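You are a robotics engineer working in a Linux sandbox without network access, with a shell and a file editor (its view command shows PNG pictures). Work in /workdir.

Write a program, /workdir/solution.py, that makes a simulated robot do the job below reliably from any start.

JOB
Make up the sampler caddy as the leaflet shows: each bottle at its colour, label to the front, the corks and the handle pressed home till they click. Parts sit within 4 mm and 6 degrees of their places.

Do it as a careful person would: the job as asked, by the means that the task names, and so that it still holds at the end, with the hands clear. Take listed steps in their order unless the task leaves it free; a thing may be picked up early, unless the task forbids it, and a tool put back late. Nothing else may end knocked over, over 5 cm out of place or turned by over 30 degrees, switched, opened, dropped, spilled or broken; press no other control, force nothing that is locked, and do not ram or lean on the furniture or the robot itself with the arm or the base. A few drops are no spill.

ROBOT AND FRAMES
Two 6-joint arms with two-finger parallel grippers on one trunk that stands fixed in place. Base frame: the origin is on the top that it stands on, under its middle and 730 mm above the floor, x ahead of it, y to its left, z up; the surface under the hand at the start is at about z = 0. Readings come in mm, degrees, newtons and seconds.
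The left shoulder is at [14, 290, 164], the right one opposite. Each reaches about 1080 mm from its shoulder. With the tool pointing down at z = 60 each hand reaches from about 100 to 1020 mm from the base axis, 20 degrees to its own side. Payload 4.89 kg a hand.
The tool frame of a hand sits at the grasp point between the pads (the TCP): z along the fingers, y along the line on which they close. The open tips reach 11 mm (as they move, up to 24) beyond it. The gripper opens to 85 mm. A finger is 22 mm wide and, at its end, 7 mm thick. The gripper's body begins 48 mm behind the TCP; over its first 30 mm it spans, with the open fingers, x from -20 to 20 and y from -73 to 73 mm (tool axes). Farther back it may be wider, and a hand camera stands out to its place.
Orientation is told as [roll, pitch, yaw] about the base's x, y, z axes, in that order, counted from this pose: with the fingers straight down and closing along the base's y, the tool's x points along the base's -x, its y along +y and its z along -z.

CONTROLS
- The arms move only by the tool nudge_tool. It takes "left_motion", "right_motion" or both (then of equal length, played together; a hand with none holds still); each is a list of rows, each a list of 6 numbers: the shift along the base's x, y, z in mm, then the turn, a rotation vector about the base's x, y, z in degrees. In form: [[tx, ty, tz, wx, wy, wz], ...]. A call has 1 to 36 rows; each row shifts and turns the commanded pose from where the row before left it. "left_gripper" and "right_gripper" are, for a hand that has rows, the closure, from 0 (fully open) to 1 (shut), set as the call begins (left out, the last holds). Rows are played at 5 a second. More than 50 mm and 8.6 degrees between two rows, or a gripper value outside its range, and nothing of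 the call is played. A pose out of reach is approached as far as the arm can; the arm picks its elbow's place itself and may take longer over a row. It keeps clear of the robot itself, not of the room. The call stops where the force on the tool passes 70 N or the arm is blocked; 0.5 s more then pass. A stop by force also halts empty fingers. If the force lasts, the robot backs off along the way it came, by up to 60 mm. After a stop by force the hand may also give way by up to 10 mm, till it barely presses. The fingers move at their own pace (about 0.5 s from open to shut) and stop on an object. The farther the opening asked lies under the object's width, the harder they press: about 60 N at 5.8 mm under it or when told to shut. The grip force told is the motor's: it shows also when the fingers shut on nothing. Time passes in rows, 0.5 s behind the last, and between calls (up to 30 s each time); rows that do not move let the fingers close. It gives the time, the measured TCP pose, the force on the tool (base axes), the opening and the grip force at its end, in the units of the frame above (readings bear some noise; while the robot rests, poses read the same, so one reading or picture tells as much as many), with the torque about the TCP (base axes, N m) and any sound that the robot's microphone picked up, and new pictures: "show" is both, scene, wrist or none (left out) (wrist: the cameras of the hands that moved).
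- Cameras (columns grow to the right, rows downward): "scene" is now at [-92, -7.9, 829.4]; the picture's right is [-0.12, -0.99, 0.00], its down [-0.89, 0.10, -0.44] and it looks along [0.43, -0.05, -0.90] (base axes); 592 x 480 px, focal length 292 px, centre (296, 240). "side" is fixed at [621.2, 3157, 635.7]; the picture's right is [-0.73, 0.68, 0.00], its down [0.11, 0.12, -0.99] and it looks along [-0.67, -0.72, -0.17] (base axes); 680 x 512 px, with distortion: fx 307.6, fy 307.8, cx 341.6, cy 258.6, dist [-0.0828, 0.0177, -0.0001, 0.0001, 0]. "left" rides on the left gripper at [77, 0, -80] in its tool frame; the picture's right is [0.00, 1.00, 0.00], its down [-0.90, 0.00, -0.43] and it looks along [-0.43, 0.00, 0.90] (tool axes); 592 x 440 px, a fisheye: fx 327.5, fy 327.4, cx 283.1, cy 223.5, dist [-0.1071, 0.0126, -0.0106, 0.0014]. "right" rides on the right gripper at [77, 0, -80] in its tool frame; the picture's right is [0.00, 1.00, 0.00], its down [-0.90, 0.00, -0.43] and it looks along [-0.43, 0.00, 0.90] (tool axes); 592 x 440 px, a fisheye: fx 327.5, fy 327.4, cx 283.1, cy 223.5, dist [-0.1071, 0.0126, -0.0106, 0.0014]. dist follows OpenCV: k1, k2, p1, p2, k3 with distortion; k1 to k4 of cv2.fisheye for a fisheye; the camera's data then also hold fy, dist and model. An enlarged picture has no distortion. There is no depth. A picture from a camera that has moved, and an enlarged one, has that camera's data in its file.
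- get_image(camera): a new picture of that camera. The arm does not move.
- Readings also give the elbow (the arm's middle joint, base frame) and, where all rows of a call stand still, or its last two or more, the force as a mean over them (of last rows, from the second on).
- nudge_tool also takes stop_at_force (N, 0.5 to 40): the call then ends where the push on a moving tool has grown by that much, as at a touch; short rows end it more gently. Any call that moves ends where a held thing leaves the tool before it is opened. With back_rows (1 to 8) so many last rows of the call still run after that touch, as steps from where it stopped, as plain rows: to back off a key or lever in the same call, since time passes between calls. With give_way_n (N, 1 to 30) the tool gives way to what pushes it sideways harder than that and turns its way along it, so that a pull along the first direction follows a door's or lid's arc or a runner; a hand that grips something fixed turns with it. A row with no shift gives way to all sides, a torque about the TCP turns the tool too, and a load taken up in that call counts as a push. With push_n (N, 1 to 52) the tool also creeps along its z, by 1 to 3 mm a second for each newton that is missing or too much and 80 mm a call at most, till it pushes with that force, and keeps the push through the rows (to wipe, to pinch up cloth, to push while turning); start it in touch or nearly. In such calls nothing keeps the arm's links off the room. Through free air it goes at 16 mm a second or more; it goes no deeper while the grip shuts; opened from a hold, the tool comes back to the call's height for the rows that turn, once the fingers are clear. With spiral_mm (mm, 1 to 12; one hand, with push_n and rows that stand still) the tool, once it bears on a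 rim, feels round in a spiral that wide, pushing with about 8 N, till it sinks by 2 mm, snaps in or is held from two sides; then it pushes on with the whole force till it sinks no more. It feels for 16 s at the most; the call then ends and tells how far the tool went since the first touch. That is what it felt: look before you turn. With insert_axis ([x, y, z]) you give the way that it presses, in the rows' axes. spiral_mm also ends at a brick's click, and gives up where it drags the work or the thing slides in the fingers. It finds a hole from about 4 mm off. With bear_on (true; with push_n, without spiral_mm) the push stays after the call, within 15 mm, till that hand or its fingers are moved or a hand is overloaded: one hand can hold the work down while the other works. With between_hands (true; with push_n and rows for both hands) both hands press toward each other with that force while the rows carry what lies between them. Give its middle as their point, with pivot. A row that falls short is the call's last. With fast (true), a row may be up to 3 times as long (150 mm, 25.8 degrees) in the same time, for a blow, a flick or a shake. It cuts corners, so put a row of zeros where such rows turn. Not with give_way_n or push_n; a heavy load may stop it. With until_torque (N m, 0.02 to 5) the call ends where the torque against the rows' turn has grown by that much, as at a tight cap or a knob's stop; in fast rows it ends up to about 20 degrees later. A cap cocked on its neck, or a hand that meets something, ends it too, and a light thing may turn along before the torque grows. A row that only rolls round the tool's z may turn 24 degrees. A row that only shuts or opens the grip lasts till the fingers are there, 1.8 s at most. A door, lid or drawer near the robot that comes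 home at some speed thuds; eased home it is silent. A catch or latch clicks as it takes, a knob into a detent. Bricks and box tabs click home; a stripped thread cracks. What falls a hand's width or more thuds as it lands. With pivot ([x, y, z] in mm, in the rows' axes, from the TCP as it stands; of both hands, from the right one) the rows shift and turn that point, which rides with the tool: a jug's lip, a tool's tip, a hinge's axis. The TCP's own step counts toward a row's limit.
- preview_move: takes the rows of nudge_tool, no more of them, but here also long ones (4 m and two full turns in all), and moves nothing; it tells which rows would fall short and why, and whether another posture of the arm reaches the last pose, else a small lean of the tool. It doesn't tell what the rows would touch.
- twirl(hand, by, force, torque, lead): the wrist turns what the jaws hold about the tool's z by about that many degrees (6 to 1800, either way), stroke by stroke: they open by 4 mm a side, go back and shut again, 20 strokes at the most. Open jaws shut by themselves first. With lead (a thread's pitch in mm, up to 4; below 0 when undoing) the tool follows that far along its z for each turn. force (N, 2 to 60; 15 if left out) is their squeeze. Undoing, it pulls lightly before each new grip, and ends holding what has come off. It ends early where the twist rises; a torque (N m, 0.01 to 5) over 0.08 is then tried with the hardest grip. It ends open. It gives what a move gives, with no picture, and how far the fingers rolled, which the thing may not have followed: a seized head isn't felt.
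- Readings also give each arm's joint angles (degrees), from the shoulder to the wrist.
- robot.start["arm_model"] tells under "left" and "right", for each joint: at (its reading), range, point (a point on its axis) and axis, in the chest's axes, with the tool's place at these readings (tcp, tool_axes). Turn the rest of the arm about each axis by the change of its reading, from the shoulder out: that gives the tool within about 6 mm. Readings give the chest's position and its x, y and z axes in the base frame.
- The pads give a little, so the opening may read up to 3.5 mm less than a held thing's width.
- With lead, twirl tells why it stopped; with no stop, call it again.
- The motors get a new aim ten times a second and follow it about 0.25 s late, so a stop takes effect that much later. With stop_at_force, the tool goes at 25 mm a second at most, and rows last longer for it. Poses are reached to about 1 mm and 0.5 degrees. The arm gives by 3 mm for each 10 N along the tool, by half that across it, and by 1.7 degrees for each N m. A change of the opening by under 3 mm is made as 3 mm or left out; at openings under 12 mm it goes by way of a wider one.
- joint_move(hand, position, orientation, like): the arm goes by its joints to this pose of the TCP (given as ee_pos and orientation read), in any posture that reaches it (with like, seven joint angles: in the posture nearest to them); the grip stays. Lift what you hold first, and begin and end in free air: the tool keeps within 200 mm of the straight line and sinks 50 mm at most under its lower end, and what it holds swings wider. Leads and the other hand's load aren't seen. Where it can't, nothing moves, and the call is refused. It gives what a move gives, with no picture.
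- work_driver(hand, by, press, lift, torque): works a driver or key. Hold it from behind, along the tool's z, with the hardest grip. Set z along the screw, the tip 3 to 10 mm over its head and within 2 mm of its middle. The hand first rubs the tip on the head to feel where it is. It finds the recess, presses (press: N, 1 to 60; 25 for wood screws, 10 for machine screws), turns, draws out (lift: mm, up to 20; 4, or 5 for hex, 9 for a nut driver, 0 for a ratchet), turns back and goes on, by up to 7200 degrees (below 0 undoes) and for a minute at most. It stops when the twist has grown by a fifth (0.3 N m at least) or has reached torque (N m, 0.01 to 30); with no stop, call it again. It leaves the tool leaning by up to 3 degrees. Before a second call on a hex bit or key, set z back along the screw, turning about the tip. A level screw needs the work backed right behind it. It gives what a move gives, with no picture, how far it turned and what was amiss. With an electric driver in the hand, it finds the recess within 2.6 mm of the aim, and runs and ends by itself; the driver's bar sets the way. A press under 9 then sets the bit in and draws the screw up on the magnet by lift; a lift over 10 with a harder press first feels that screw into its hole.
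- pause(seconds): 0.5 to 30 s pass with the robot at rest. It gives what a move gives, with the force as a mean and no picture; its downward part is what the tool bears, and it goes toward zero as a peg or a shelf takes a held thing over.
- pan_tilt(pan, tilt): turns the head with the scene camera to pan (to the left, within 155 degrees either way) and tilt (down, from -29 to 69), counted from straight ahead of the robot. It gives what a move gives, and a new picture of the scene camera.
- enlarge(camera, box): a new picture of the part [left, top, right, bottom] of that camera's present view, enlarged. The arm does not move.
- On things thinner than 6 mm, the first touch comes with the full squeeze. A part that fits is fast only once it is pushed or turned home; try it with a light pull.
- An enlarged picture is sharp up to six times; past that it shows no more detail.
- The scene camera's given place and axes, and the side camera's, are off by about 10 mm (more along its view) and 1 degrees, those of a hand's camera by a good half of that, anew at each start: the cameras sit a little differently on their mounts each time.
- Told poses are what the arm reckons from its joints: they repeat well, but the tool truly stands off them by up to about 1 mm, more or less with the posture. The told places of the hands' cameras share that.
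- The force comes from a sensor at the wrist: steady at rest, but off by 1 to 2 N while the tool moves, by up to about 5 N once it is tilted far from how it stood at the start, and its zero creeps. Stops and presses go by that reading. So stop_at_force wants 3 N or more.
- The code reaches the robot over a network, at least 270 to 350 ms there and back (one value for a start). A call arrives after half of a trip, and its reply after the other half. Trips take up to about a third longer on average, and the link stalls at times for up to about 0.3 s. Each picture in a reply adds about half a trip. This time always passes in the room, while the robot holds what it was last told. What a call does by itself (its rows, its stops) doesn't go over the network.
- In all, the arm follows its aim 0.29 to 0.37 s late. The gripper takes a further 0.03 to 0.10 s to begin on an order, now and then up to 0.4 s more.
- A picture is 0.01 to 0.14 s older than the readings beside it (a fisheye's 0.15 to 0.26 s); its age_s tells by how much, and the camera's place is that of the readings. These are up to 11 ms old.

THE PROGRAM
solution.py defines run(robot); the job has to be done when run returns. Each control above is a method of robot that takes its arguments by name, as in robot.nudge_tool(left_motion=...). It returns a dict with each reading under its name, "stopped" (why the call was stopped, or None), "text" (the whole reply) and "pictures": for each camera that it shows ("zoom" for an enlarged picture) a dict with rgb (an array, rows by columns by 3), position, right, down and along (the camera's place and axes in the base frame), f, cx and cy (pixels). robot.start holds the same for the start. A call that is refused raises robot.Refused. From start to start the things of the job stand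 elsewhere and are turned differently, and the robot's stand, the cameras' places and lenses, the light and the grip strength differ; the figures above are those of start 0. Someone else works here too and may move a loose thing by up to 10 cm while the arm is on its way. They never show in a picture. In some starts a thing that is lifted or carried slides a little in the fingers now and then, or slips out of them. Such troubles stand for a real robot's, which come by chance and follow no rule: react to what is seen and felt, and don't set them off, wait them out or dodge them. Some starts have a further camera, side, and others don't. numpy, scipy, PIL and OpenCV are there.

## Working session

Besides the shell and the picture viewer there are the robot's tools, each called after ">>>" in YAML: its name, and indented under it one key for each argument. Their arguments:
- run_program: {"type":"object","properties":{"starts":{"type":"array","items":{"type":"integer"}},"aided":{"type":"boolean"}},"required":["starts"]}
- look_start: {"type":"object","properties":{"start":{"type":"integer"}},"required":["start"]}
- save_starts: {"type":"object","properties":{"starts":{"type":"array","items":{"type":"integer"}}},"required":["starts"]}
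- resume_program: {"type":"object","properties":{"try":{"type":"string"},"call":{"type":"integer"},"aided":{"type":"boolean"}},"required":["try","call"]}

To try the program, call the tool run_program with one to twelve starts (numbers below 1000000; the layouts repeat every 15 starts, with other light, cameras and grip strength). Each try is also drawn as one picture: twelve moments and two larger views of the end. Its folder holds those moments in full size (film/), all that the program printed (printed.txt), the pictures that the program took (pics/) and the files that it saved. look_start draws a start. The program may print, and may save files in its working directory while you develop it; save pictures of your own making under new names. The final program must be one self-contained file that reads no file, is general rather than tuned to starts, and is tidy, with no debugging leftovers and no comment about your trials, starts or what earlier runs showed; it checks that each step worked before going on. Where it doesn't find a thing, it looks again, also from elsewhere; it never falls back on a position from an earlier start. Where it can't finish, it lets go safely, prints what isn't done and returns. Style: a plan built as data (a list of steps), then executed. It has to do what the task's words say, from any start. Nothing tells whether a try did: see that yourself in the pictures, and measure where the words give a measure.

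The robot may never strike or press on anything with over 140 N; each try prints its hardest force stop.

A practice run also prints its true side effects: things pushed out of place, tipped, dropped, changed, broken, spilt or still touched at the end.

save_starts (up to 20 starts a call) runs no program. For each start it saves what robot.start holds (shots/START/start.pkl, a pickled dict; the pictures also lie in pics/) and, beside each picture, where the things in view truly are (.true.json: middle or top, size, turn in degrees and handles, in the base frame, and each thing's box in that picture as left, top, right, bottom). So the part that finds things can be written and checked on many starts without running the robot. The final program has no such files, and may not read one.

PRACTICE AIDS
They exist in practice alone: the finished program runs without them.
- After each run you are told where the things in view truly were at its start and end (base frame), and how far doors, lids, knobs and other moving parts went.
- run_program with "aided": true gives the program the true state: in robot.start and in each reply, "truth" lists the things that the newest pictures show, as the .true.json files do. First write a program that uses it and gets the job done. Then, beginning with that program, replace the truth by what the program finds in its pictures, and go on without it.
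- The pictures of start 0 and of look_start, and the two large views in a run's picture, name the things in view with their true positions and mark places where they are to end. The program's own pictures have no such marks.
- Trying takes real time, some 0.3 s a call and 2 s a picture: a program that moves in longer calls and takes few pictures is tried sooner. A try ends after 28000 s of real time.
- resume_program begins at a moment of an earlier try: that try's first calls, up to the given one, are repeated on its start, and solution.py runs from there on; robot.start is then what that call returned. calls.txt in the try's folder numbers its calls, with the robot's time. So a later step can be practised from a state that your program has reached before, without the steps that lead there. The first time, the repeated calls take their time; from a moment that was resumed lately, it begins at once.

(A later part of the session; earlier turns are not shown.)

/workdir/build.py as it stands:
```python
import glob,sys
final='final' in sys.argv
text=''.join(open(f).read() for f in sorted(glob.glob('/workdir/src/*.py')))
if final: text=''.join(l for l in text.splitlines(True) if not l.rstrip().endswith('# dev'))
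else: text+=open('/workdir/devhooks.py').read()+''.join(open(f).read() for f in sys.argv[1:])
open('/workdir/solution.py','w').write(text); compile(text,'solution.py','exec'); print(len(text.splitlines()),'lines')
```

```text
truly, at the start (base frame, mm): sampler caddy middle [369.0, -74.0, 56.0], turned -166.0 degrees; caddy divider middle [306.0, -310.0, 37.0], turned -85.0 degrees; caddy divider middle [312.0, -369.0, 37.0], turned -85.0 degrees; caddy divider middle [317.0, -429.0, 37.0], turned -85.0 degrees; lemon sampler bottle middle [332.0, 170.0, 76.0], turned -95.0 degrees; melon sampler bottle middle [350.0, 311.0, 76.0], turned -103.0 degrees; pistachio sampler bottle middle [323.0, 99.0, 76.0], turned -91.0 degrees; aniseed sampler bottle middle [341.0, 240.0, 76.0], turned -99.0 degrees; neck yoke middle [395.0, -362.0, 19.0], turned -85.0 degrees; wood topped cork middle [228.0, 185.0, 23.0], turned -97.0 degrees; wood topped cork middle [246.0, 320.0, 23.0], turned -97.0 degrees; wood topped cork middle [220.0, 117.0, 23.0], turned -97.0 degrees; wood topped cork middle [237.0, 252.0, 23.0], turned -97.0 degrees; caddy handle middle [476.0, -354.0, 61.0], turned -85.0 degrees; sampler leaflet middle [616.0, -89.0, 133.0], turned -81.0 degrees; lemon print tea towel middle [545.0, 339.0, 18.0], its own corners [[635.0, 366.0, 1.0], [497.0, 446.0, 1.0], [500.0, 194.0, 1.0], [685.0, 339.0, 1.0]], 31% lying open
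truly, at the end (base frame, mm): sampler caddy middle [369.0, -76.0, 56.0], turned -167.0 degrees; lemon sampler bottle middle [438.0, -61.0, 76.0], turned -167.0 degrees; melon sampler bottle middle [393.0, -70.0, 76.0], turned -167.0 degrees; pistachio sampler bottle middle [346.0, -82.0, 76.0], turned -167.0 degrees; aniseed sampler bottle middle [300.0, -93.0, 76.0], turned -167.0 degrees; neck yoke middle [369.0, -76.0, 115.0], turned 14.0 degrees; wood topped cork middle [437.0, -61.0, 143.0], turned -108.0 degrees; wood topped cork middle [393.0, -70.0, 143.0], turned -45.0 degrees; wood topped cork middle [346.0, -82.0, 143.0], turned -106.0 degrees; wood topped cork middle [300.0, -93.0, 143.0], turned -76.0 degrees; caddy handle middle [369.0, -76.0, 151.0], turned -167.0 degrees
ed cork q=0.79 [300.44 -93.25 130.62] moved [ 1.25 -0.67  0.8   0.62  0.42  0.02] vs truth [ 0.31 -0.37  0.12] yaw -2.0 tilt 0
  touch -0.015187828902043066 []
  push 22 -0.5151878289020431 [-1.9  1.9 21. ] []
   [578] left at [301.5 -94.5 180.1] off [-0.1   0.   -5.3  -0.02  0.1   0.  ] f [-3.   6.4 37.2] w 0.0  {'heard': 'snap'}
  push 38 -1.515187828902043 [-3.   6.4 37.2] ['snap']
   [581] left at [299.5 -92.9 197. ] off [ 0.69 -0.58  4.62 -0.19 -0.04  0.3 ] f [-0.5 -0.4  0.4] w 0.0  {}
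  after ['snap'] [ 0.69 -0.58  4.62 -0.19 -0.04  0.3 ]
choose handle 0.84 left (180, 15, 0) True
     NEW PLACE wood topped cork [300.0, -93.0, 143.0] -76.0 tilt 0
  [587] v60 rest handle q=0.77 [ 476.4  -354.59    8.48]  vs truth [ 0.4  -0.59 -0.27] yaw 0.0 tilt 0
  grasp error [ 0.81  0.72  0.1   0.23 -0.2   0.26] 19.6 57.3
     fits 96 91 96 91 45 47 34 49 31 20 42 12 45 05 28 05 41 04 55 07 56 04 59 02 31
  [600] v62 roll handle q=0.00 [395.94 -11.96 171.69] moved [-0.02 -0.01 -0.08 -0.5   0.07  0.01] vs truth [-0.56 -0.57 -0.07] yaw -0.1 tilt 1
     fits 51 51 51 37 35 41 30 29 27 26 27 26 26 26 26 25 25
  [600] v61 held handle q=0.52 [396.31 -11.44 171.58] moved [-0.3  -0.12 -0.04 -0.79 -0.06 -0.18] vs truth [-0.25 -0.36 -0.18] yaw -0.0 tilt 1
  [600] v61 rest caddy q=0.79 [368.35 -77.23   0.02]  vs truth [-0.67 -1.17  0.02] yaw 0.1 tilt 0
     yoke support 0.85
     fits 99 91 99 55 49 51 52 26 15 19 15 13 14 16 13 15 13 11 10 10 10 09 10 13 06
  [609] v64 roll handle q=0.00 [368.65 -76.24 131.47] moved [-0.03  0.2  -0.05  0.26  0.02  0.09] vs truth [-0.46 -0.31 -0.28] yaw -0.0 tilt 0
     fits 53 54 44 38 44 43 42 42 40 29 28 22 27 26 25 26 26
  [609] v63 held handle q=0.54 [368.94 -75.97 131.36] moved [-0.06  0.04  0.05  0.07 -0.18  0.01] vs truth [ 0.69 -0.27 -0.39] yaw 0.0 tilt 0
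  entry offset [-0.03  1.02 22.78  0.37  0.27 -0.14]
  depth 0.4932045273837815 [-0.3  0.7  2.5]
     NEW PLACE caddy handle [369.0, -76.0, 152.0] -167.0 tilt 0
  [620] v65 rest caddy q=0.79 [368.63 -76.6    0.04]  vs truth [-0.4  -0.54  0.04] yaw 0.0 tilt 0
     yoke support 0.98
  [620] v65 placed handle q=0.81 [368.73 -76.73  99.51] moved [-0.1   0.26  0.17 -0.02 -0.12 -0.05] vs truth [-0.18 -0.66 -0.24] yaw -0.0 tilt 0
  touch 0.28666302640382924 []
   [628] left at [368.2 -76.2 226.9] off [ 0.   -0.2   1.4   0.07  0.12 -0.  ] f [-3.6  4.5 22. ] w 0.0  {'heard': 'snap'}
  push 22 -1.1133369735961764 [-3.6  4.5 22. ] ['snap']
  after ['snap'] [-0.18 -0.4   1.81 -0.22  0.05 -0.1 ]

start 26: the program ran to its end; ended at 634 s after 267 calls; force stops 0; side effects: none; picture: runs/012_start26/film.png
truly, at the start (base frame, mm): sampler caddy middle [353.0, -17.0, 56.0], turned -85.0 degrees; caddy divider middle [286.0, -234.0, 37.0], turned -82.0 degrees; caddy divider middle [294.0, -293.0, 37.0], turned -82.0 degrees; caddy divider middle [302.0, -353.0, 37.0], turned -82.0 degrees; lemon sampler bottle middle [310.0, 268.0, 76.0], turned -8.0 degrees; melon sampler bottle middle [307.0, 411.0, 76.0], turned -89.0 degrees; pistachio sampler bottle middle [315.0, 196.0, 76.0], turned 0.0 degrees; aniseed sampler bottle middle [316.0, 340.0, 76.0], turned -85.0 degrees; neck yoke middle [376.0, -282.0, 19.0], turned -82.0 degrees; wood topped cork middle [220.0, 258.0, 23.0], turned -83.0 degrees; wood topped cork middle [203.0, 393.0, 23.0], turned -83.0 degrees; wood topped cork middle [228.0, 190.0, 23.0], turned -83.0 degrees; wood topped cork middle [212.0, 325.0, 23.0], turned -83.0 degrees; caddy handle middle [457.0, -271.0, 61.0],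 turned -82.0 degrees; lemon print tea towel middle [503.0, 406.0, 18.0], its own corners [[592.0, 436.0, 1.0], [452.0, 511.0, 1.0], [463.0, 259.0, 1.0], [643.0, 411.0, 1.0]], 31% lying open; sampler leaflet middle [565.0, 46.0, 133.0], turned -84.0 degrees
truly, at the end (base frame, mm): sampler caddy middle [355.0, -18.0, 56.0], turned -85.0 degrees; lemon sampler bottle middle [350.0, 52.0, 76.0], turned -85.0 degrees; melon sampler bottle middle [353.0, 6.0, 76.0], turned -85.0 degrees; pistachio sampler bottle middle [357.0, -40.0, 76.0], turned -85.0 degrees; aniseed sampler bottle middle [361.0, -88.0, 76.0], turned -85.0 degrees; neck yoke middle [355.0, -18.0, 115.0], turned -85.0 degrees; wood topped cork middle [350.0, 52.0, 143.0], turned -115.0 degrees; wood topped cork middle [353.0, 6.0, 143.0], turned -128.0 degrees; wood topped cork middle [357.0, -40.0, 143.0], turned -85.0 degrees; wood topped cork middle [361.0, -88.0, 143.0], turned -115.0 degrees; caddy handle middle [355.0, -18.0, 151.0], turned -85.0 degrees
]
   [580] left at [361.1 -88.1 179.9] off [-0.2  -0.1   1.3   0.27  0.33 -0.  ] f [-0.5  0.4 18.5] w 0.0  {'heard': 'snap'}
  push 22 -2.2247962856767174 [-0.5  0.4 18.5] ['snap']
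   [582] left at [360.2 -87.5 198.1] off [ 0.83 -0.57  4.02 -0.27 -0.33 -0.  ] f [-0.4  0.1 -0.4] w 0.0  {}
  after ['snap'] [ 0.83 -0.57  4.02 -0.27 -0.33 -0.  ]
choose handle 0.04 left (0, 0, 0) True
     NEW PLACE wood topped cork [361.0, -88.0, 143.0] -115.0 tilt 0
  [586] v61 rest handle q=0.91 [ 457.46 -271.87    8.51]  vs truth [ 0.46 -0.87 -0.24] yaw -0.6 tilt 0
  grasp error [ 0.1  -0.43  1.09 -0.1   0.3   0.08] 19.6 52.7
     fits 25 02 96 20 92 33 92 42 92 53 96 57 99 52 04 55 03 47 00 42 00 56 01 55 03
  [598] v63 roll handle q=0.00 [298.78 -62.54 173.39] moved [ 0.18 -0.02 -0.03  3.81  0.19  0.34] vs truth [-0.22 -0.28 -0.44] yaw -0.4 tilt 3
     fits 58 58 30 28 22 09 20 16 09 09 12 08 15 14 19 14 06
  [598] v62 held handle q=0.59 [298.91 -62.36 173.37] moved [ 0.4  -0.02 -0.01  3.72  0.17  0.12] vs truth [-0.17 -0.08 -0.47] yaw -0.1 tilt 3 SLIDE [-2.69  0.36  0.54]
  [598] v62 rest caddy q=0.71 [355.36 -17.7   -0.15]  vs truth [ 0.21  0.27 -0.15] yaw -0.2 tilt 0
     yoke support 0.85
     fits 96 96 99 99 53 20 24 21 13 08 17 15 48 45 45 45 49 45 42 55 46 37 42 46 37
  [606] v65 roll handle q=0.00 [355.16 -18.07 131.26] moved [-0.06  0.1  -0.02  0.   -0.04  0.12] vs truth [ 0.19 -0.19 -0.49] yaw -0.3 tilt 0
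     fits 54 49 26 37 22 16 19 14 20 20 04 05 05 07 12 10 07
  [606] v64 held handle q=0.54 [355.17 -18.   131.3 ] moved [ 0.03  0.01 -0.06 -0.07 -0.05  0.01] vs truth [ 0.14 -0.12 -0.45] yaw -0.2 tilt 0 SLIDE [-2.94  0.41  0.43]
  entry offset [ 0.08  0.15 23.55  0.1   0.12 -0.02]
  depth 0.20372342497867635 [-0.8 -0.2  0.5]
     NEW PLACE caddy handle [355.0, -18.0, 152.0] -85.0 tilt 0
  [617] v66 rest caddy q=0.77 [355.13 -17.74  -0.16]  vs truth [-0.02  0.24 -0.16] yaw 0.0 tilt 0
     yoke support 0.85
  [617] v66 placed handle q=0.85 [355.24 -17.97 100.78] moved [ 0.21  0.36  1.64 -0.29 -0.25 -0.31] vs truth [0.34 0.26 1.03] yaw -0.3 tilt 0
  touch -1.181465537506682 []
  push 22 -1.8814655375066707 [-2.5  2.2 21.6] []
   [625] left at [354.5 -17.4 226.5] off [ 0.9  -0.3  -5.58 -0.01  0.1   0.  ] f [-6.3  6.1 38. ] w 0.0  {'heard': 'snap'}
  push 38 -2.7814655375066764 [-6.3  6.1 38. ] ['snap']
   [628] left at [356.  -17.2 244.3] off [-0.56 -0.31  4.98  0.03 -0.3   0.  ] f [-0.4 -0.1 -0.9] w 0.0  {}
  after ['snap'] [-0.56 -0.31  4.98  0.03 -0.3   0.  ]

start 28: the program ran to its end; ended at 641 s after 262 calls; force stops 0; side effects: none; picture: runs/012_start28/film.png
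truly, at the start (base frame, mm): sampler caddy middle [341.0, -61.0, 56.0], turned -163.0 degrees; caddy divider middle [302.0, -207.0, 37.0], turned -83.0 degrees; caddy divider middle [310.0, -266.0, 37.0], turned -83.0 degrees; caddy divider middle [317.0, -326.0, 37.0], turned -83.0 degrees; lemon sampler bottle middle [318.0, 294.0, 76.0], turned -80.0 degrees; melon sampler bottle middle [298.0, 435.0, 76.0], turned -88.0 degrees; pistachio sampler bottle middle [328.0, 223.0, 76.0], turned -76.0 degrees; aniseed sampler bottle middle [308.0, 365.0, 76.0], turned -84.0 degrees; neck yoke middle [392.0, -256.0, 19.0], turned -83.0 degrees; wood topped cork middle [214.0, 281.0, 23.0], turned -82.0 degrees; wood topped cork middle [194.0, 415.0, 23.0], turned -82.0 degrees; wood topped cork middle [223.0, 213.0, 23.0], turned -82.0 degrees; wood topped cork middle [204.0, 348.0, 23.0], turned -82.0 degrees; caddy handle middle [473.0, -246.0, 61.0], turned -83.0 degrees; folded blue t-shirt middle [222.0, 841.0, 52.0], turned -83.0 degrees; sampler leaflet middle [602.0, 28.0, 133.0], turned -83.0 degrees
truly, at the end (base frame, mm): sampler caddy middle [341.0, -62.0, 56.0], turned -163.0 degrees; caddy divider middle [385.0, -48.0, 37.0], turned 17.0 degrees; lemon sampler bottle middle [407.0, -42.0, 76.0], turned -163.0 degrees; melon sampler bottle middle [363.0, -55.0, 76.0], turned -163.0 degrees; pistachio sampler bottle middle [318.0, -70.0, 76.0], turned -163.0 degrees; aniseed sampler bottle middle [273.0, -83.0, 76.0], turned -163.0 degrees; neck yoke middle [341.0, -62.0, 115.0], turned -163.0 degrees; wood topped cork middle [407.0, -42.0, 143.0], turned 167.0 degrees; wood topped cork middle [363.0, -55.0, 143.0], turned 137.0 degrees; wood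 topped cork middle [318.0, -70.0, 143.0], turned -133.0 degrees; wood topped cork middle [273.0, -83.0, 143.0], turned 167.0 degrees; caddy handle middle [341.0, -62.0, 151.0], turned -163.0 degrees
-0.01 -0.06] yaw 0.0 tilt 0
     yoke support 0.99
  [576] v59 placed cork q=0.56 [273.62 -82.68 130.43] moved [-0.1  -0.05  0.68  0.11  0.39 -0.  ] vs truth [ 0.54  0.37 -0.07] yaw 0.0 tilt 0
  touch -0.02957992119505093 []
   [584] left at [273.4 -84.  179.9] off [-0.1   0.9   1.5   0.29  0.09  0.  ] f [-3.2  0.8 20.5] w 0.0  {'heard': 'snap'}
  push 22 -1.529579921195051 [-3.2  0.8 20.5] ['snap']
   [586] left at [272.9 -82.  198.3] off [ 0.56 -0.58  3.13 -0.19 -0.06  0.1 ] f [-0.3 -1.  -0.7] w 0.0  {}
  after ['snap'] [ 0.56 -0.58  3.13 -0.19 -0.06  0.1 ]
choose handle 0.33 left (0, 0, 0) True
     NEW PLACE wood topped cork [273.0, -83.0, 143.0] 167.0 tilt 0
  [591] v60 rest handle q=0.87 [ 473.59 -245.82    8.51]  vs truth [ 0.59 -0.81 -0.24] yaw -0.1 tilt 0
  grasp error [-0.38 -0.26  1.19  0.    0.2   0.16] 19.6 55.3
     fits 99 99 99 99 48 48 69 59 63 56 45 64 29 67 41 63 43 66 05 62 04 67 15 64 16
  [604] v62 roll handle q=0.00 [287.26 -20.84 173.04] moved [ 0.2   0.05 -0.03  0.38  0.14  0.21] vs truth [ 0.1  -0.05  0.29] yaw 0.1 tilt 0
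     fits 46 41 33 40 29 27 21 15 13 05 20 25 12 13 16 03 22
  [604] v61 held handle q=0.46 [287.28 -20.55 173.01] moved [0.41 0.04 0.   0.53 0.07 0.07] vs truth [0.22 0.12 0.25] yaw 0.2 tilt 0
  [604] v61 rest caddy q=0.67 [341.02 -61.72  -0.07]  vs truth [ 0.03  0.28 -0.07] yaw -0.2 tilt 0
     yoke support 0.86
     fits 99 99 99 99 63 60 74 32 45 32 38 29 70 53 54 56 28 59 21 62 34 58 36 47 43
  [612] v64 roll handle q=0.00 [340.56 -62.3  133.36] moved [-0.18  0.04 -0.05 -0.18 -0.15  0.19] vs truth [-0.41 -0.15 -0.39] yaw 0.0 tilt 0
     fits 63 47 29 31 33 26 24 15 20 09 09 11 09 12 13 13 20
  [612] v63 held handle q=0.64 [340.62 -62.16 133.41] moved [-0.04  0.01 -0.1  -0.14 -0.18 -0.03] vs truth [-0.32 -0.04 -0.34] yaw 0.3 tilt 0
  entry offset [-0.22 -0.14 23.47 -0.13  0.07 -0.04]
  depth 0.7055238248048283 [ 0.1 -1.6  0.7]
     NEW PLACE caddy handle [341.0, -62.0, 152.0] -163.0 tilt 0
  [624] v65 rest caddy q=0.97 [340.81 -61.91  -0.06]  vs truth [-0.19  0.08 -0.06] yaw -0.1 tilt 0
     yoke support 1.00
  [624] v65 placed handle q=0.86 [340.83 -61.24 101.15] moved [-0.21 -0.65  1.92 -0.31 -0.21 -0.25] vs truth [0.1  0.54 1.4 ] yaw -0.3 tilt 0
  touch -1.4523880626759933 []
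   [630] left at [341.  -61.6 226.7] off [ 0.1   0.2   1.5   0.16  0.15 -0.  ] f [-4.   2.7 20.8] w 0.0  {'heard': 'snap'}
  push 22 -2.9523880626759933 [-4.   2.7 20.8] ['snap']
  after ['snap'] [-0.23 -0.58  2.55 -0.07 -0.12  0.  ]

start 29: the program ran to its end; ended at 633 s after 274 calls; force stops 0; side effects: none; picture: runs/012_start29/film.png
truly, at the start (base frame, mm): sampler caddy middle [334.0, -88.0, 56.0], turned -165.0 degrees; caddy divider middle [233.0, -281.0, 37.0], turned -92.0 degrees; caddy divider middle [231.0, -341.0, 37.0], turned -92.0 degrees; caddy divider middle [229.0, -401.0, 37.0], turned -92.0 degrees; lemon sampler bottle middle [337.0, 198.0, 76.0], turned -93.0 degrees; melon sampler bottle middle [350.0, 340.0, 76.0], turned -101.0 degrees; pistachio sampler bottle middle [330.0, 108.0, 76.0], turned -117.0 degrees; aniseed sampler bottle middle [343.0, 269.0, 76.0], turned -97.0 degrees; neck yoke middle [314.0, -344.0, 19.0], turned -92.0 degrees; wood topped cork middle [232.0, 209.0, 23.0], turned -95.0 degrees; wood topped cork middle [245.0, 345.0, 23.0], turned -95.0 degrees; wood topped cork middle [226.0, 142.0, 23.0], turned -95.0 degrees; wood topped cork middle [239.0, 277.0, 23.0], turned -95.0 degrees; caddy handle middle [396.0, -347.0, 61.0], turned -92.0 degrees; sampler leaflet middle [579.0, -63.0, 133.0], turned -94.0 degrees; yoke board middle [306.0, -344.0, 14.0], turned -92.0 degrees
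truly, at the end (base frame, mm): sampler caddy middle [334.0, -88.0, 56.0], turned -164.0 degrees; lemon sampler bottle middle [402.0, -70.0, 76.0], turned -165.0 degrees; melon sampler bottle middle [356.0, -82.0, 76.0], turned -164.0 degrees; pistachio sampler bottle middle [312.0, -96.0, 76.0], turned -164.0 degrees; aniseed sampler bottle middle [266.0, -107.0, 76.0], turned -164.0 degrees; neck yoke middle [334.0, -89.0, 115.0], turned -165.0 degrees; wood topped cork middle [402.0, -70.0, 143.0], turned -122.0 degrees; wood topped cork middle [356.0, -82.0, 143.0], turned 121.0 degrees; wood topped cork middle [312.0, -96.0, 143.0], turned -120.0 degrees; wood topped cork middle [266.0, -107.0, 143.0], turned 165.0 degrees; caddy handle middle [334.0, -88.0, 151.0], turned -164.0 degrees
ush 22 -0.6510285204942647 [-1.2  0.3 20.9] []
   [577] left at [ 267.6 -108.1  179.6] off [ 0.1   0.7  -5.37  0.14  0.25  0.  ] f [-1.7  3.2 36.9] w 0.0  {'heard': 'snap'}
  push 38 -1.5510285204942704 [-1.7  3.2 36.9] ['snap']
   [579] left at [ 265.4 -105.5  195.9] off [ 1.   -1.65  5.25 -0.04 -0.22  0.  ] f [ 0.2 -0.1 -0.3] w 0.0  {}
  after ['snap'] [ 1.   -1.65  5.25 -0.04 -0.22  0.  ]
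choose handle 0.33 left (0, 0, 0) True
     NEW PLACE wood topped cork [266.0, -107.0, 143.0] 165.0 tilt 0
  [585] v62 rest handle q=0.89 [ 396.02 -347.16    8.51]  vs truth [ 0.02 -0.16 -0.24] yaw -0.2 tilt 0
  grasp error [ 0.31 -0.59  0.8  -0.2  -0.3   0.  ] 19.5 60.8
     fits 56 51 50 54 88 52 83 51 91 53 85 56 29 56 11 42 11 46 05 46 04 46 09 46 09
  [597] v64 roll handle q=0.00 [280.69 -41.36 173.22] moved [ 0.07 -0.02 -0.07  2.95  0.17  0.19] vs truth [ 0.04 -0.15  0.39] yaw -0.3 tilt 3
     fits 52 41 31 28 20 16 10 13 12 13 08 07 05 04 05 09 12
  [597] v63 held handle q=0.52 [280.74 -41.39 173.25] moved [-0.01 -0.13 -0.12  2.85  0.24  0.15] vs truth [-0.   -0.12  0.43] yaw -0.2 tilt 3 SLIDE [-0.46  2.34 -0.26]
  [597] v63 rest caddy q=0.73 [334.11 -88.46  -0.05]  vs truth [ 0.11 -0.48 -0.05] yaw -0.5 tilt 0
     yoke support 0.79
     fits 99 56 99 67 99 41 33 44 23 41 18 36 46 37 46 39 48 34 38 49 16 37 31 53 27
  [605] v66 roll handle q=0.00 [333.95 -88.96 132.17] moved [-0.12  0.09 -0.04  0.06 -0.02  0.02] vs truth [ 0.07 -0.13 -0.58] yaw -0.4 tilt 0
     fits 53 37 18 22 16 05 11 09 10 06 05 05 07 07 07 07 08
  [605] v65 held handle q=0.54 [334.07 -88.65 132.2 ] moved [-0.06  0.01 -0.07  0.17  0.07  0.06] vs truth [ 0.14  0.06 -0.55] yaw -0.4 tilt 0 SLIDE [-0.63  2.28  0.69]
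  entry offset [-0.14 -0.05 23.35  0.28  0.07  0.13]
  depth 0.7006287122357406 [-0.2  0.5  1.1]
     NEW PLACE caddy handle [334.0, -89.0, 152.0] -164.0 tilt 0
  [616] v67 rest caddy q=1.00 [333.89 -88.14  -0.05]  vs truth [-0.11 -0.17 -0.05] yaw -0.5 tilt 0
     yoke support 0.95
  [616] v67 placed handle q=0.78 [333.72 -89.13 100.52] moved [ 0.41  0.86  1.27  0.27 -0.14 -0.02] vs truth [-0.22  0.11  0.77] yaw -0.6 tilt 0
  touch -1.2209807145123932 []
   [622] left at [333.6 -88.6 226.6] off [0.1  0.3  1.2  0.07 0.12 0.1 ] f [-2.4  3.3 18.8] w 0.0  {'heard': 'snap'}
  push 22 -2.4209807145124103 [-2.4  3.3 18.8] ['snap']
   [625] left at [334.  -88.7 245.9] off [-0.17  0.06  3.12 -0.36 -0.2  -0.1 ] f [-0.3 -0.5 -0.7] w 0.0  {}
  after ['snap'] [-0.17  0.06  3.12 -0.36 -0.2  -0.1 ]
```

```bash
cd /workdir && wc -l src/*.py devhooks.py dev.py build.py && cat src/10_geometry.py src/20_vision.py
```

```text
  174 src/10_geometry.py
  218 src/20_vision.py
  138 src/30_parts.py
  197 src/40_hand.py
  358 src/60_job.py
   70 devhooks.py
   77 dev.py
    6 build.py
 1238 total
import itertools
from dataclasses import dataclass

import cv2
import numpy as np
from scipy.spatial.transform import Rotation

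# ---------------------------------------------------------------- geometry (mm, degrees)

EX, EY, EZ = np.eye(3)
DOWN = np.diag([-1.0, 1.0, -1.0])


def unit(v):
    v = np.asarray(v, float)
    return v / np.maximum(np.linalg.norm(v, axis=-1, keepdims=True), 1e-9)


def wrap(angle, period=360.0):
    return (angle + period / 2) % period - period / 2


def turn(axis, angle):
    return Rotation.from_rotvec(unit(axis) * angle, degrees=True).as_matrix()


def frame(position=(0, 0, 0), axes=None):
    pose = np.eye(4)
    pose[:3, 3] = position
    if axes is not None:
        pose[:3, :3] = axes
    return pose


def upright(x, y, z, yaw=0.0):
    return frame((x, y, z), turn(EZ, yaw))


def twist(step):
    return frame(step[:3], Rotation.from_rotvec(step[3:], degrees=True).as_matrix())


def untwist(pose):
    return np.r_[pose[:3, 3], Rotation.from_matrix(pose[:3, :3]).as_rotvec(degrees=True)]


def inverse(pose):
    return frame(-pose[:3, :3].T @ pose[:3, 3], pose[:3, :3].T)


def apply(pose, points):
    return np.asarray(points, float) @ pose[:3, :3].T + pose[:3, 3]


def shifted(pose, offset):
    return frame(pose[:3, 3] + offset, pose[:3, :3])


def heading(vector):
    return np.degrees(np.arctan2(vector[1], vector[0]))


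def angle_between(a, b):
    return np.degrees(np.arccos(np.clip(unit(a) @ unit(b), -1, 1)))


def pointing_down(yaw, pitch=0.0):
    """Tool axes; at yaw 0 the hand camera is on the robot's side, at pitch 25 it looks straight down."""
    return turn(EZ, yaw) @ turn(EY, pitch) @ DOWN


class Shape:
    """A part as short pieces of visible edge, and the solids that hide edges."""

    def __init__(self, spacing, shortest=np.inf, fringe=0.4):
        self.spacing, self.shortest, self.fringe = spacing, shortest, fringe
        self.points, self.spans = np.zeros((0, 3)), np.zeros((0, 3))
        self.radii, self.facing, self.corners = np.zeros(0), np.zeros((0, 3)), np.zeros((0, 3))
        self.boxes, self.rods = [], []

    def pieces(self, length):
        return max(int(round(length / self.spacing)), 1 + 2 * (length > 2 * self.shortest))

    def add(self, points, spans, radius=0.0, facing=(0, 0, 0), corner=(0, 0, 0)):
        self.points = np.vstack([self.points, points])
        self.spans = np.vstack([self.spans, np.broadcast_to(spans, points.shape)])
        self.facing = np.vstack([self.facing, np.broadcast_to(facing, points.shape)])
        self.corners = np.vstack([self.corners, np.broadcast_to(corner, points.shape)])
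        self.radii = np.r_[self.radii, np.full(len(points), radius)]

    def line(self, a, b, **options):
        a, b = np.array(a, float), np.array(b, float)
        n = self.pieces(np.linalg.norm(b - a))
        self.add(a + np.outer((np.arange(n) + 0.5) / n, b - a), (b - a) / n * 0.4, **options)

    def path(self, corners, closed=False, **options):
        for a, b in zip(corners, corners[1:] + (corners[:1] if closed else [])):
            self.line(a, b, **options)

    def ring(self, centre, radius, axis=EZ, count=20):
        u = unit(np.cross(axis, EY if abs(axis[1]) < 0.9 else EX))
        v = np.cross(axis, u)
        a = np.arange(count)[:, None] * 2 * np.pi / count
        self.add(np.add(centre, radius * (np.cos(a) * u + np.sin(a) * v)),
                 (np.cos(a) * v - np.sin(a) * u) * radius * 0.1)

    def rod(self, a, b, radius, solid=True):
        """A cylinder: its two outlines follow the eye."""
        self.line(a, b, radius=radius)
        self.line(a, b, radius=-radius)
        if solid:
            self.rods.append((np.array(a, float), np.array(b, float), radius))

    def solid(self, a, b):
        self.boxes.append((np.minimum(a, b).astype(float), np.maximum(a, b).astype(float)))

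    def box(self, low, high, radius, above=-np.inf):
        """The rounded edges of a box, but for those that lie wholly under a height."""
        middle, half = np.add(low, high) / 2, np.subtract(high, low) / 2 - radius
        for k, signs in itertools.product(range(3), itertools.product((-1, 1), repeat=2)):
            corner, along = np.insert(signs, k, 0), np.eye(3)[k] * half
            if middle[2] + corner[2] * half[2] > above:
                self.line(middle + corner * half - along, middle + corner * half + along,
                          radius=radius, corner=unit(corner))

    def outline(self, eye):
        """The edge points as seen from eye; those of round things lie where the line of sight grazes them."""
        side = unit(np.cross(self.spans, self.points - eye))
        lean = (side * self.corners).sum(1, keepdims=True)
        rounded = np.where(np.abs(lean) > 0.7, side * np.sign(lean), self.corners)
        return self.points + np.where(self.corners.any(1, keepdims=True), rounded, side) * self.radii[:, None]

    def hides(self, eye, points, margin=-0.35):
        """Which points lie behind this shape's solids, grown by margin."""
        rays = points - eye
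        rays = np.where(np.abs(rays) < 1e-9, 1e-9, rays)
        hidden = np.zeros(len(points), bool)
        for low, high in self.boxes:
            a, b = (low - margin - eye) / rays, (high + margin - eye) / rays
            enter, leave = np.minimum(a, b).max(1), np.maximum(a, b).min(1)
            hidden |= (enter < leave) & (enter < 1) & (leave > 0)
        for start, end, radius in self.rods:
            axis, length = unit(end - start), np.linalg.norm(end - start)
            along, height = rays @ axis + 1e-9, (eye - start) @ axis
            across, offset = rays - np.outer(along, axis), eye - start - height * axis
            square = (across ** 2).sum(1) + 1e-9
            middle = -(across @ offset) / square
            gap = middle ** 2 - (offset @ offset - (radius + margin) ** 2) / square
            half = np.sqrt(np.maximum(gap, 0))
            a, b = (-margin - height) / along, (length + margin - height) / along
            enter = np.maximum(middle - half, np.minimum(a, b))
            leave = np.minimum(middle + half, np.maximum(a, b))
            hidden |= (gap > 0) & (enter < leave) & (enter < 1) & (leave > 0)
        return hidden

    def distance(self, points):
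        """How far each point is from this shape's boxes."""
        gaps = [np.linalg.norm(np.maximum(0, np.maximum(low - points, points - high)), axis=1)
                for low, high in self.boxes]
        return np.min(gaps, axis=0)


class Body:
    """Anything with a pose; that of a held part counts from its hand's tool frame. Fits turn it about pivot."""

    def __init__(self, shape=None, pose=None):
        self.shape, self.hand, self.pivot, self.sunk = shape, None, np.eye(4), 0.0
        self.pose = np.eye(4) if pose is None else pose

    def step(self, by):
        self.pose = self.pose @ self.pivot @ twist(by) @ inverse(self.pivot)

    def away_from(self, pose):
        return untwist(inverse(pose @ self.pivot) @ self.pose @ self.pivot)

# ---------------------------------------------------------------- pictures and model fitting

CAMERA_LEAN = 25.46
CAMERA = frame((77.0, 0.0, -80.0), turn(EY, -CAMERA_LEAN) @ turn(EZ, 90))


def fingertip(opening):
    """How far the finger tips reach beyond the TCP at this opening."""
    return float(np.interp(opening, [0, 20, 30, 42, 55, 70, 85], [24.0, 23.8, 23.0, 21.6, 19.4, 15.8, 11.0]))


def gripper_shape(opening):
    shape, tip = Shape(1), fingertip(opening)
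    for side in (-1, 1):
        inner = side * opening / 2
        shape.solid((-11.5, inner, tip - 38), (11.5, inner + side * 8, tip))
        shape.solid((-9, inner + side * 7, tip - 45), (9, inner + side * 15, tip - 8))
        shape.solid((-18, inner + side * 2, -70), (18, inner + side * 31, tip - 34))
    shape.solid((-20, -40, -110), (20, 40, -48))
    return shape


class Lens:
    """Maps between pixels and the camera's frame, for the fisheye and for enlarged pictures."""

    def __init__(self, picture):
        self.size = np.array(picture["rgb"].shape[1::-1])
        self.focal = np.array([picture["f"], picture.get("fy", picture["f"])])
        self.centre = np.array([picture["cx"], picture["cy"]])
        self.fisheye = picture["dist"] if picture.get("model") == "fisheye" else None

    def bend(self, angle):
        return angle * np.polyval(np.r_[self.fisheye[::-1], 1], angle ** 2)

    def pixels(self, points):
        if self.fisheye is None:
            return points[..., :2] / np.maximum(points[..., 2:], 1.0) * self.focal + self.centre
        radius = np.linalg.norm(points[..., :2], axis=-1, keepdims=True) + 1e-9
        angle = np.minimum(np.arctan2(radius, points[..., 2:]), 1.4)
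        return points[..., :2] / radius * self.bend(angle) * self.focal + self.centre

    def inside(self, pixels, border=3):
        good = ((pixels > border) & (pixels < self.size - 1 - border)).all(-1)
        if self.fisheye is not None:
            good &= np.linalg.norm(pixels - self.centre, axis=-1) < 300
        return good


class Sight:
    """What a hand's camera sees from a pose of the tool. slack takes up the arm's own error in that posture."""

    def __init__(self, hand, tool, lens):
        self.hand, self.mount, self.slack = hand, hand.mount, Body()
        self.tool, self.lens, self.gripper = tool, lens, gripper_shape(hand.opening)

    def camera(self):
        return self.tool @ CAMERA @ self.slack.pose @ self.mount.pose

    def place(self, body):
        """The body's pose in the camera's frame."""
        return inverse(self.camera() if body.hand is None else CAMERA @ self.mount.pose) @ body.pose

    def clear(self, points, others=(), own=None):
        """Which points (camera frame) are in the picture and hidden by nothing."""
        mount = CAMERA @ self.mount.pose
        good = self.lens.inside(self.lens.pixels(points)) & (points[:, 2] > 20)
        good &= ~self.gripper.hides(mount[:3, 3], apply(mount, points), 0.5)
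        for other in others:
            if other is not own:
                back = inverse(self.place(other))
                good[good] = ~other.shape.hides(back[:3, 3], apply(back, points[good]), other.shape.fringe)
        return good

    def visible(self, body, others):
        """The body's edge points, and which of them can be seen."""
        shape, place = body.shape, self.place(body)
        eye = inverse(place)[:3, 3]
        points = shape.outline(eye)
        seen = ~shape.hides(eye, points) & (points[:, 2] >= body.sunk) & self.clear(apply(place, points), others, body)
        seen &= (unit(eye - points) * shape.facing).sum(1) >= 0.12 * shape.facing.any(1)
        return points, seen & (np.linalg.norm(np.cross(unit(eye - points), unit(shape.spans)), axis=1) > 0.15)


class View(Sight):
    """A picture that a hand's camera has taken."""

    def __init__(self, picture, hand):
        super().__init__(hand, hand.pose, Lens(picture))
        self.rgb = picture["rgb"]
        self.log = cv2.GaussianBlur(np.log(self.rgb.astype(np.float32) + 25), (0, 0), 0.7)

    def sample(self, image, pixels):
        flat = pixels.reshape(-1, pixels.shape[-2], 2).astype(np.float32)
        values = cv2.remap(image, flat[..., 0], flat[..., 1], cv2.INTER_LINEAR, borderMode=cv2.BORDER_REPLICATE)
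        return values.reshape(pixels.shape[:-1] + image.shape[2:])


class Edges:
    """The visible edges of one body in one view, with the picture's contrast across each of them."""

    def __init__(self, view, body, others, reach):
        self.view, self.body = view, body
        shape, place = body.shape, view.place(body)
        points, seen = view.visible(body, others)
        self.index, self.points = np.flatnonzero(seen), points[seen]
        self.count = len(self.index)
        if not self.count:
            return
        local = apply(place, self.points)
        self.pixels = view.lens.pixels(local)
        span = view.lens.pixels(apply(place, self.points + shape.spans[seen])) - self.pixels
        self.normals = unit(span[:, ::-1] * [1, -1])
        slope = [((view.lens.pixels(local + 0.1 * e) - self.pixels) * self.normals).sum(1) * 10 for e in np.eye(3)]
        self.slope, self.local = np.column_stack(slope), local
        self.scale = np.linalg.norm(self.slope, axis=1)
        self.reach = int(np.clip(np.ceil(reach * np.median(self.scale)), 4, 110))
        across = np.arange(-self.reach - 1, self.reach + 2)
        grid = (self.pixels[:, None, None] + np.linspace(-1, 1, 7)[None, :, None, None] * span[:, None, None]
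                + across[None, None, :, None] * self.normals[:, None, None])
        profile = view.sample(view.log, grid).mean(1)
        self.contrast = np.linalg.norm(profile[:, 2:] - profile[:, :-2], axis=2) / 2
        self.find_peaks()

    def find_peaks(self):
        left, middle, right = self.contrast[:, :-2], self.contrast[:, 1:-1], self.contrast[:, 2:]
        floor = max(0.008, 2.2 * np.percentile(self.contrast, 30))
        peak = (middle >= left) & (middle > right) & (middle > floor)
        fine = 0.5 * (left - right) / np.minimum(left - 2 * middle + right, -1e-9)
        self.offsets = np.arange(1 - self.reach, self.reach) + np.clip(fine, -0.5, 0.5)
        self.strength = np.where(peak, middle / (middle + 3 * floor), 0)

    def jacobian(self, block):
        """Pixels across each edge for each mm and degree of a block's pose; None if they don't follow it."""
        view = self.view
        if block is self.body:
            slope = self.slope @ (view.place(block) @ block.pivot)[:3, :3]
            return np.c_[slope, np.radians(np.cross(apply(inverse(block.pivot), self.points), slope))]
        if block is view.mount or (block is view.slack and self.body.hand is None):
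            return -np.c_[self.slope, np.radians(np.cross(self.local, self.slope))]
        return None

    def match(self, expected, spread):
        """Each edge's likeliest place near the expected offset, and how far it is to be trusted."""
        sigma = np.maximum(spread * self.scale, 0.7)[:, None]
        weights = self.strength * np.exp(-0.5 * ((self.offsets - expected[:, None]) / sigma) ** 2)
        rows, best = np.arange(self.count), weights.argmax(1)
        return self.offsets[rows, best], weights[rows, best]

    def score_table(self, spread):
        sigma = max(spread * np.median(self.scale), 0.8)
        table, width = np.zeros_like(self.strength), int(2.5 * sigma)
        padded = np.pad(self.strength, ((0, 0), (width, width)))
        for k in range(2 * width + 1):
            table = np.maximum(table, padded[:, k:k + table.shape[1]] * np.exp(-0.5 * ((k - width) / sigma) ** 2))
        return np.pad(table, ((0, 0), (1, 1)))


def edges_of(views, bodies, others, reach):
    found = [Edges(view, body, list(bodies) + list(others), reach) for view in views for body in bodies]
    return [edges for edges in found if edges.count]


def search(views, body, ranges, others=(), spread=0.8):
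    """Move the body to where its edges match best, within ranges (mm and degrees, its own axes)."""
    ranges = np.array(ranges, float)
    lever = np.abs(apply(inverse(body.pivot), body.shape.points)).max()
    found = edges_of(views, [body], others, ranges[:3].max() * 1.2 + np.radians(ranges[3:].max()) * lever + 2)
    if not found:
        return
    random, best = np.random.default_rng(0), np.zeros((1, 6))
    for share, width, count in ((1, 2, 6000), (0.25, 1.4, 3000), (0.08, 1, 2000)):
        steps = best[random.integers(len(best), size=count)] + random.uniform(-1, 1, (count, 6)) * ranges * share
        steps = np.clip(np.vstack([best, steps]), -ranges, ranges)
        scores = np.zeros(len(steps))
        for edges in found:
            table = edges.score_table(spread * width)
            column = np.rint(steps @ edges.jacobian(body).T).astype(int) + edges.reach
            scores += table[np.arange(edges.count), np.clip(column, 0, 2 * edges.reach)].sum(1)
        best = steps[np.argsort(-scores)[:20]]
    body.step(best[0])


def refine(views, bodies, freedom, others=(), spreads=(1.2, 0.6, 0.3, 0.2)):
    """Least squares on matched edges. freedom: (body or mount, expected pose, its standard deviations)."""
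    prior = np.concatenate([1 / np.square(sigma) for _, _, sigma in freedom])
    for spread in spreads:
        found = edges_of(views, bodies, others, 3 * spread + 1)
        slopes = []
        for edges in found:
            parts = [edges.jacobian(block) for block, _, _ in freedom]
            slopes.append(np.hstack([np.zeros((edges.count, 6)) if part is None else part for part in parts]))
        away = np.concatenate([block.away_from(expected) for block, expected, _ in freedom])
        step = np.zeros(len(prior))
        for _ in range(6):
            normal, pull = np.diag(prior), -prior * away
            for edges, slope in zip(found, slopes):
                offsets, weights = edges.match(slope @ step, spread)
                weights = weights / (0.6 ** 2 + (0.25 * edges.scale) ** 2)
                normal += slope.T @ (slope * weights[:, None])
                pull += slope.T @ (weights * offsets)
            step = np.linalg.solve(normal, pull)
        for k, (block, _, _) in enumerate(freedom):
            block.step(step[6 * k:6 * k + 6])


def support(views, body, others=(), axes=(), tolerance=0.5):
    """The share of the body's visible edges that the pictures show where they should be.

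    With axes (0 to 5: shifts, then turns), it is the least share among the edges that pin down each of them.
    """
    hits, weights = [np.zeros(1)], [np.full((1, len(axes) + 1), 1e-6)]
    for edges in edges_of(views, [body], others, 4):
        near = np.abs(edges.offsets) < np.maximum(tolerance * edges.scale, 1.0)[:, None]
        hits.append(np.minimum((edges.strength * near).max(1) / 0.4, 1))
        weights.append(np.c_[np.ones(edges.count), edges.jacobian(body)[:, list(axes)] ** 2])
    hits, weights = np.concatenate(hits), np.vstack(weights)
    return float((hits @ weights / weights.sum(0)).min() * min(len(hits) / 8, 1))
```

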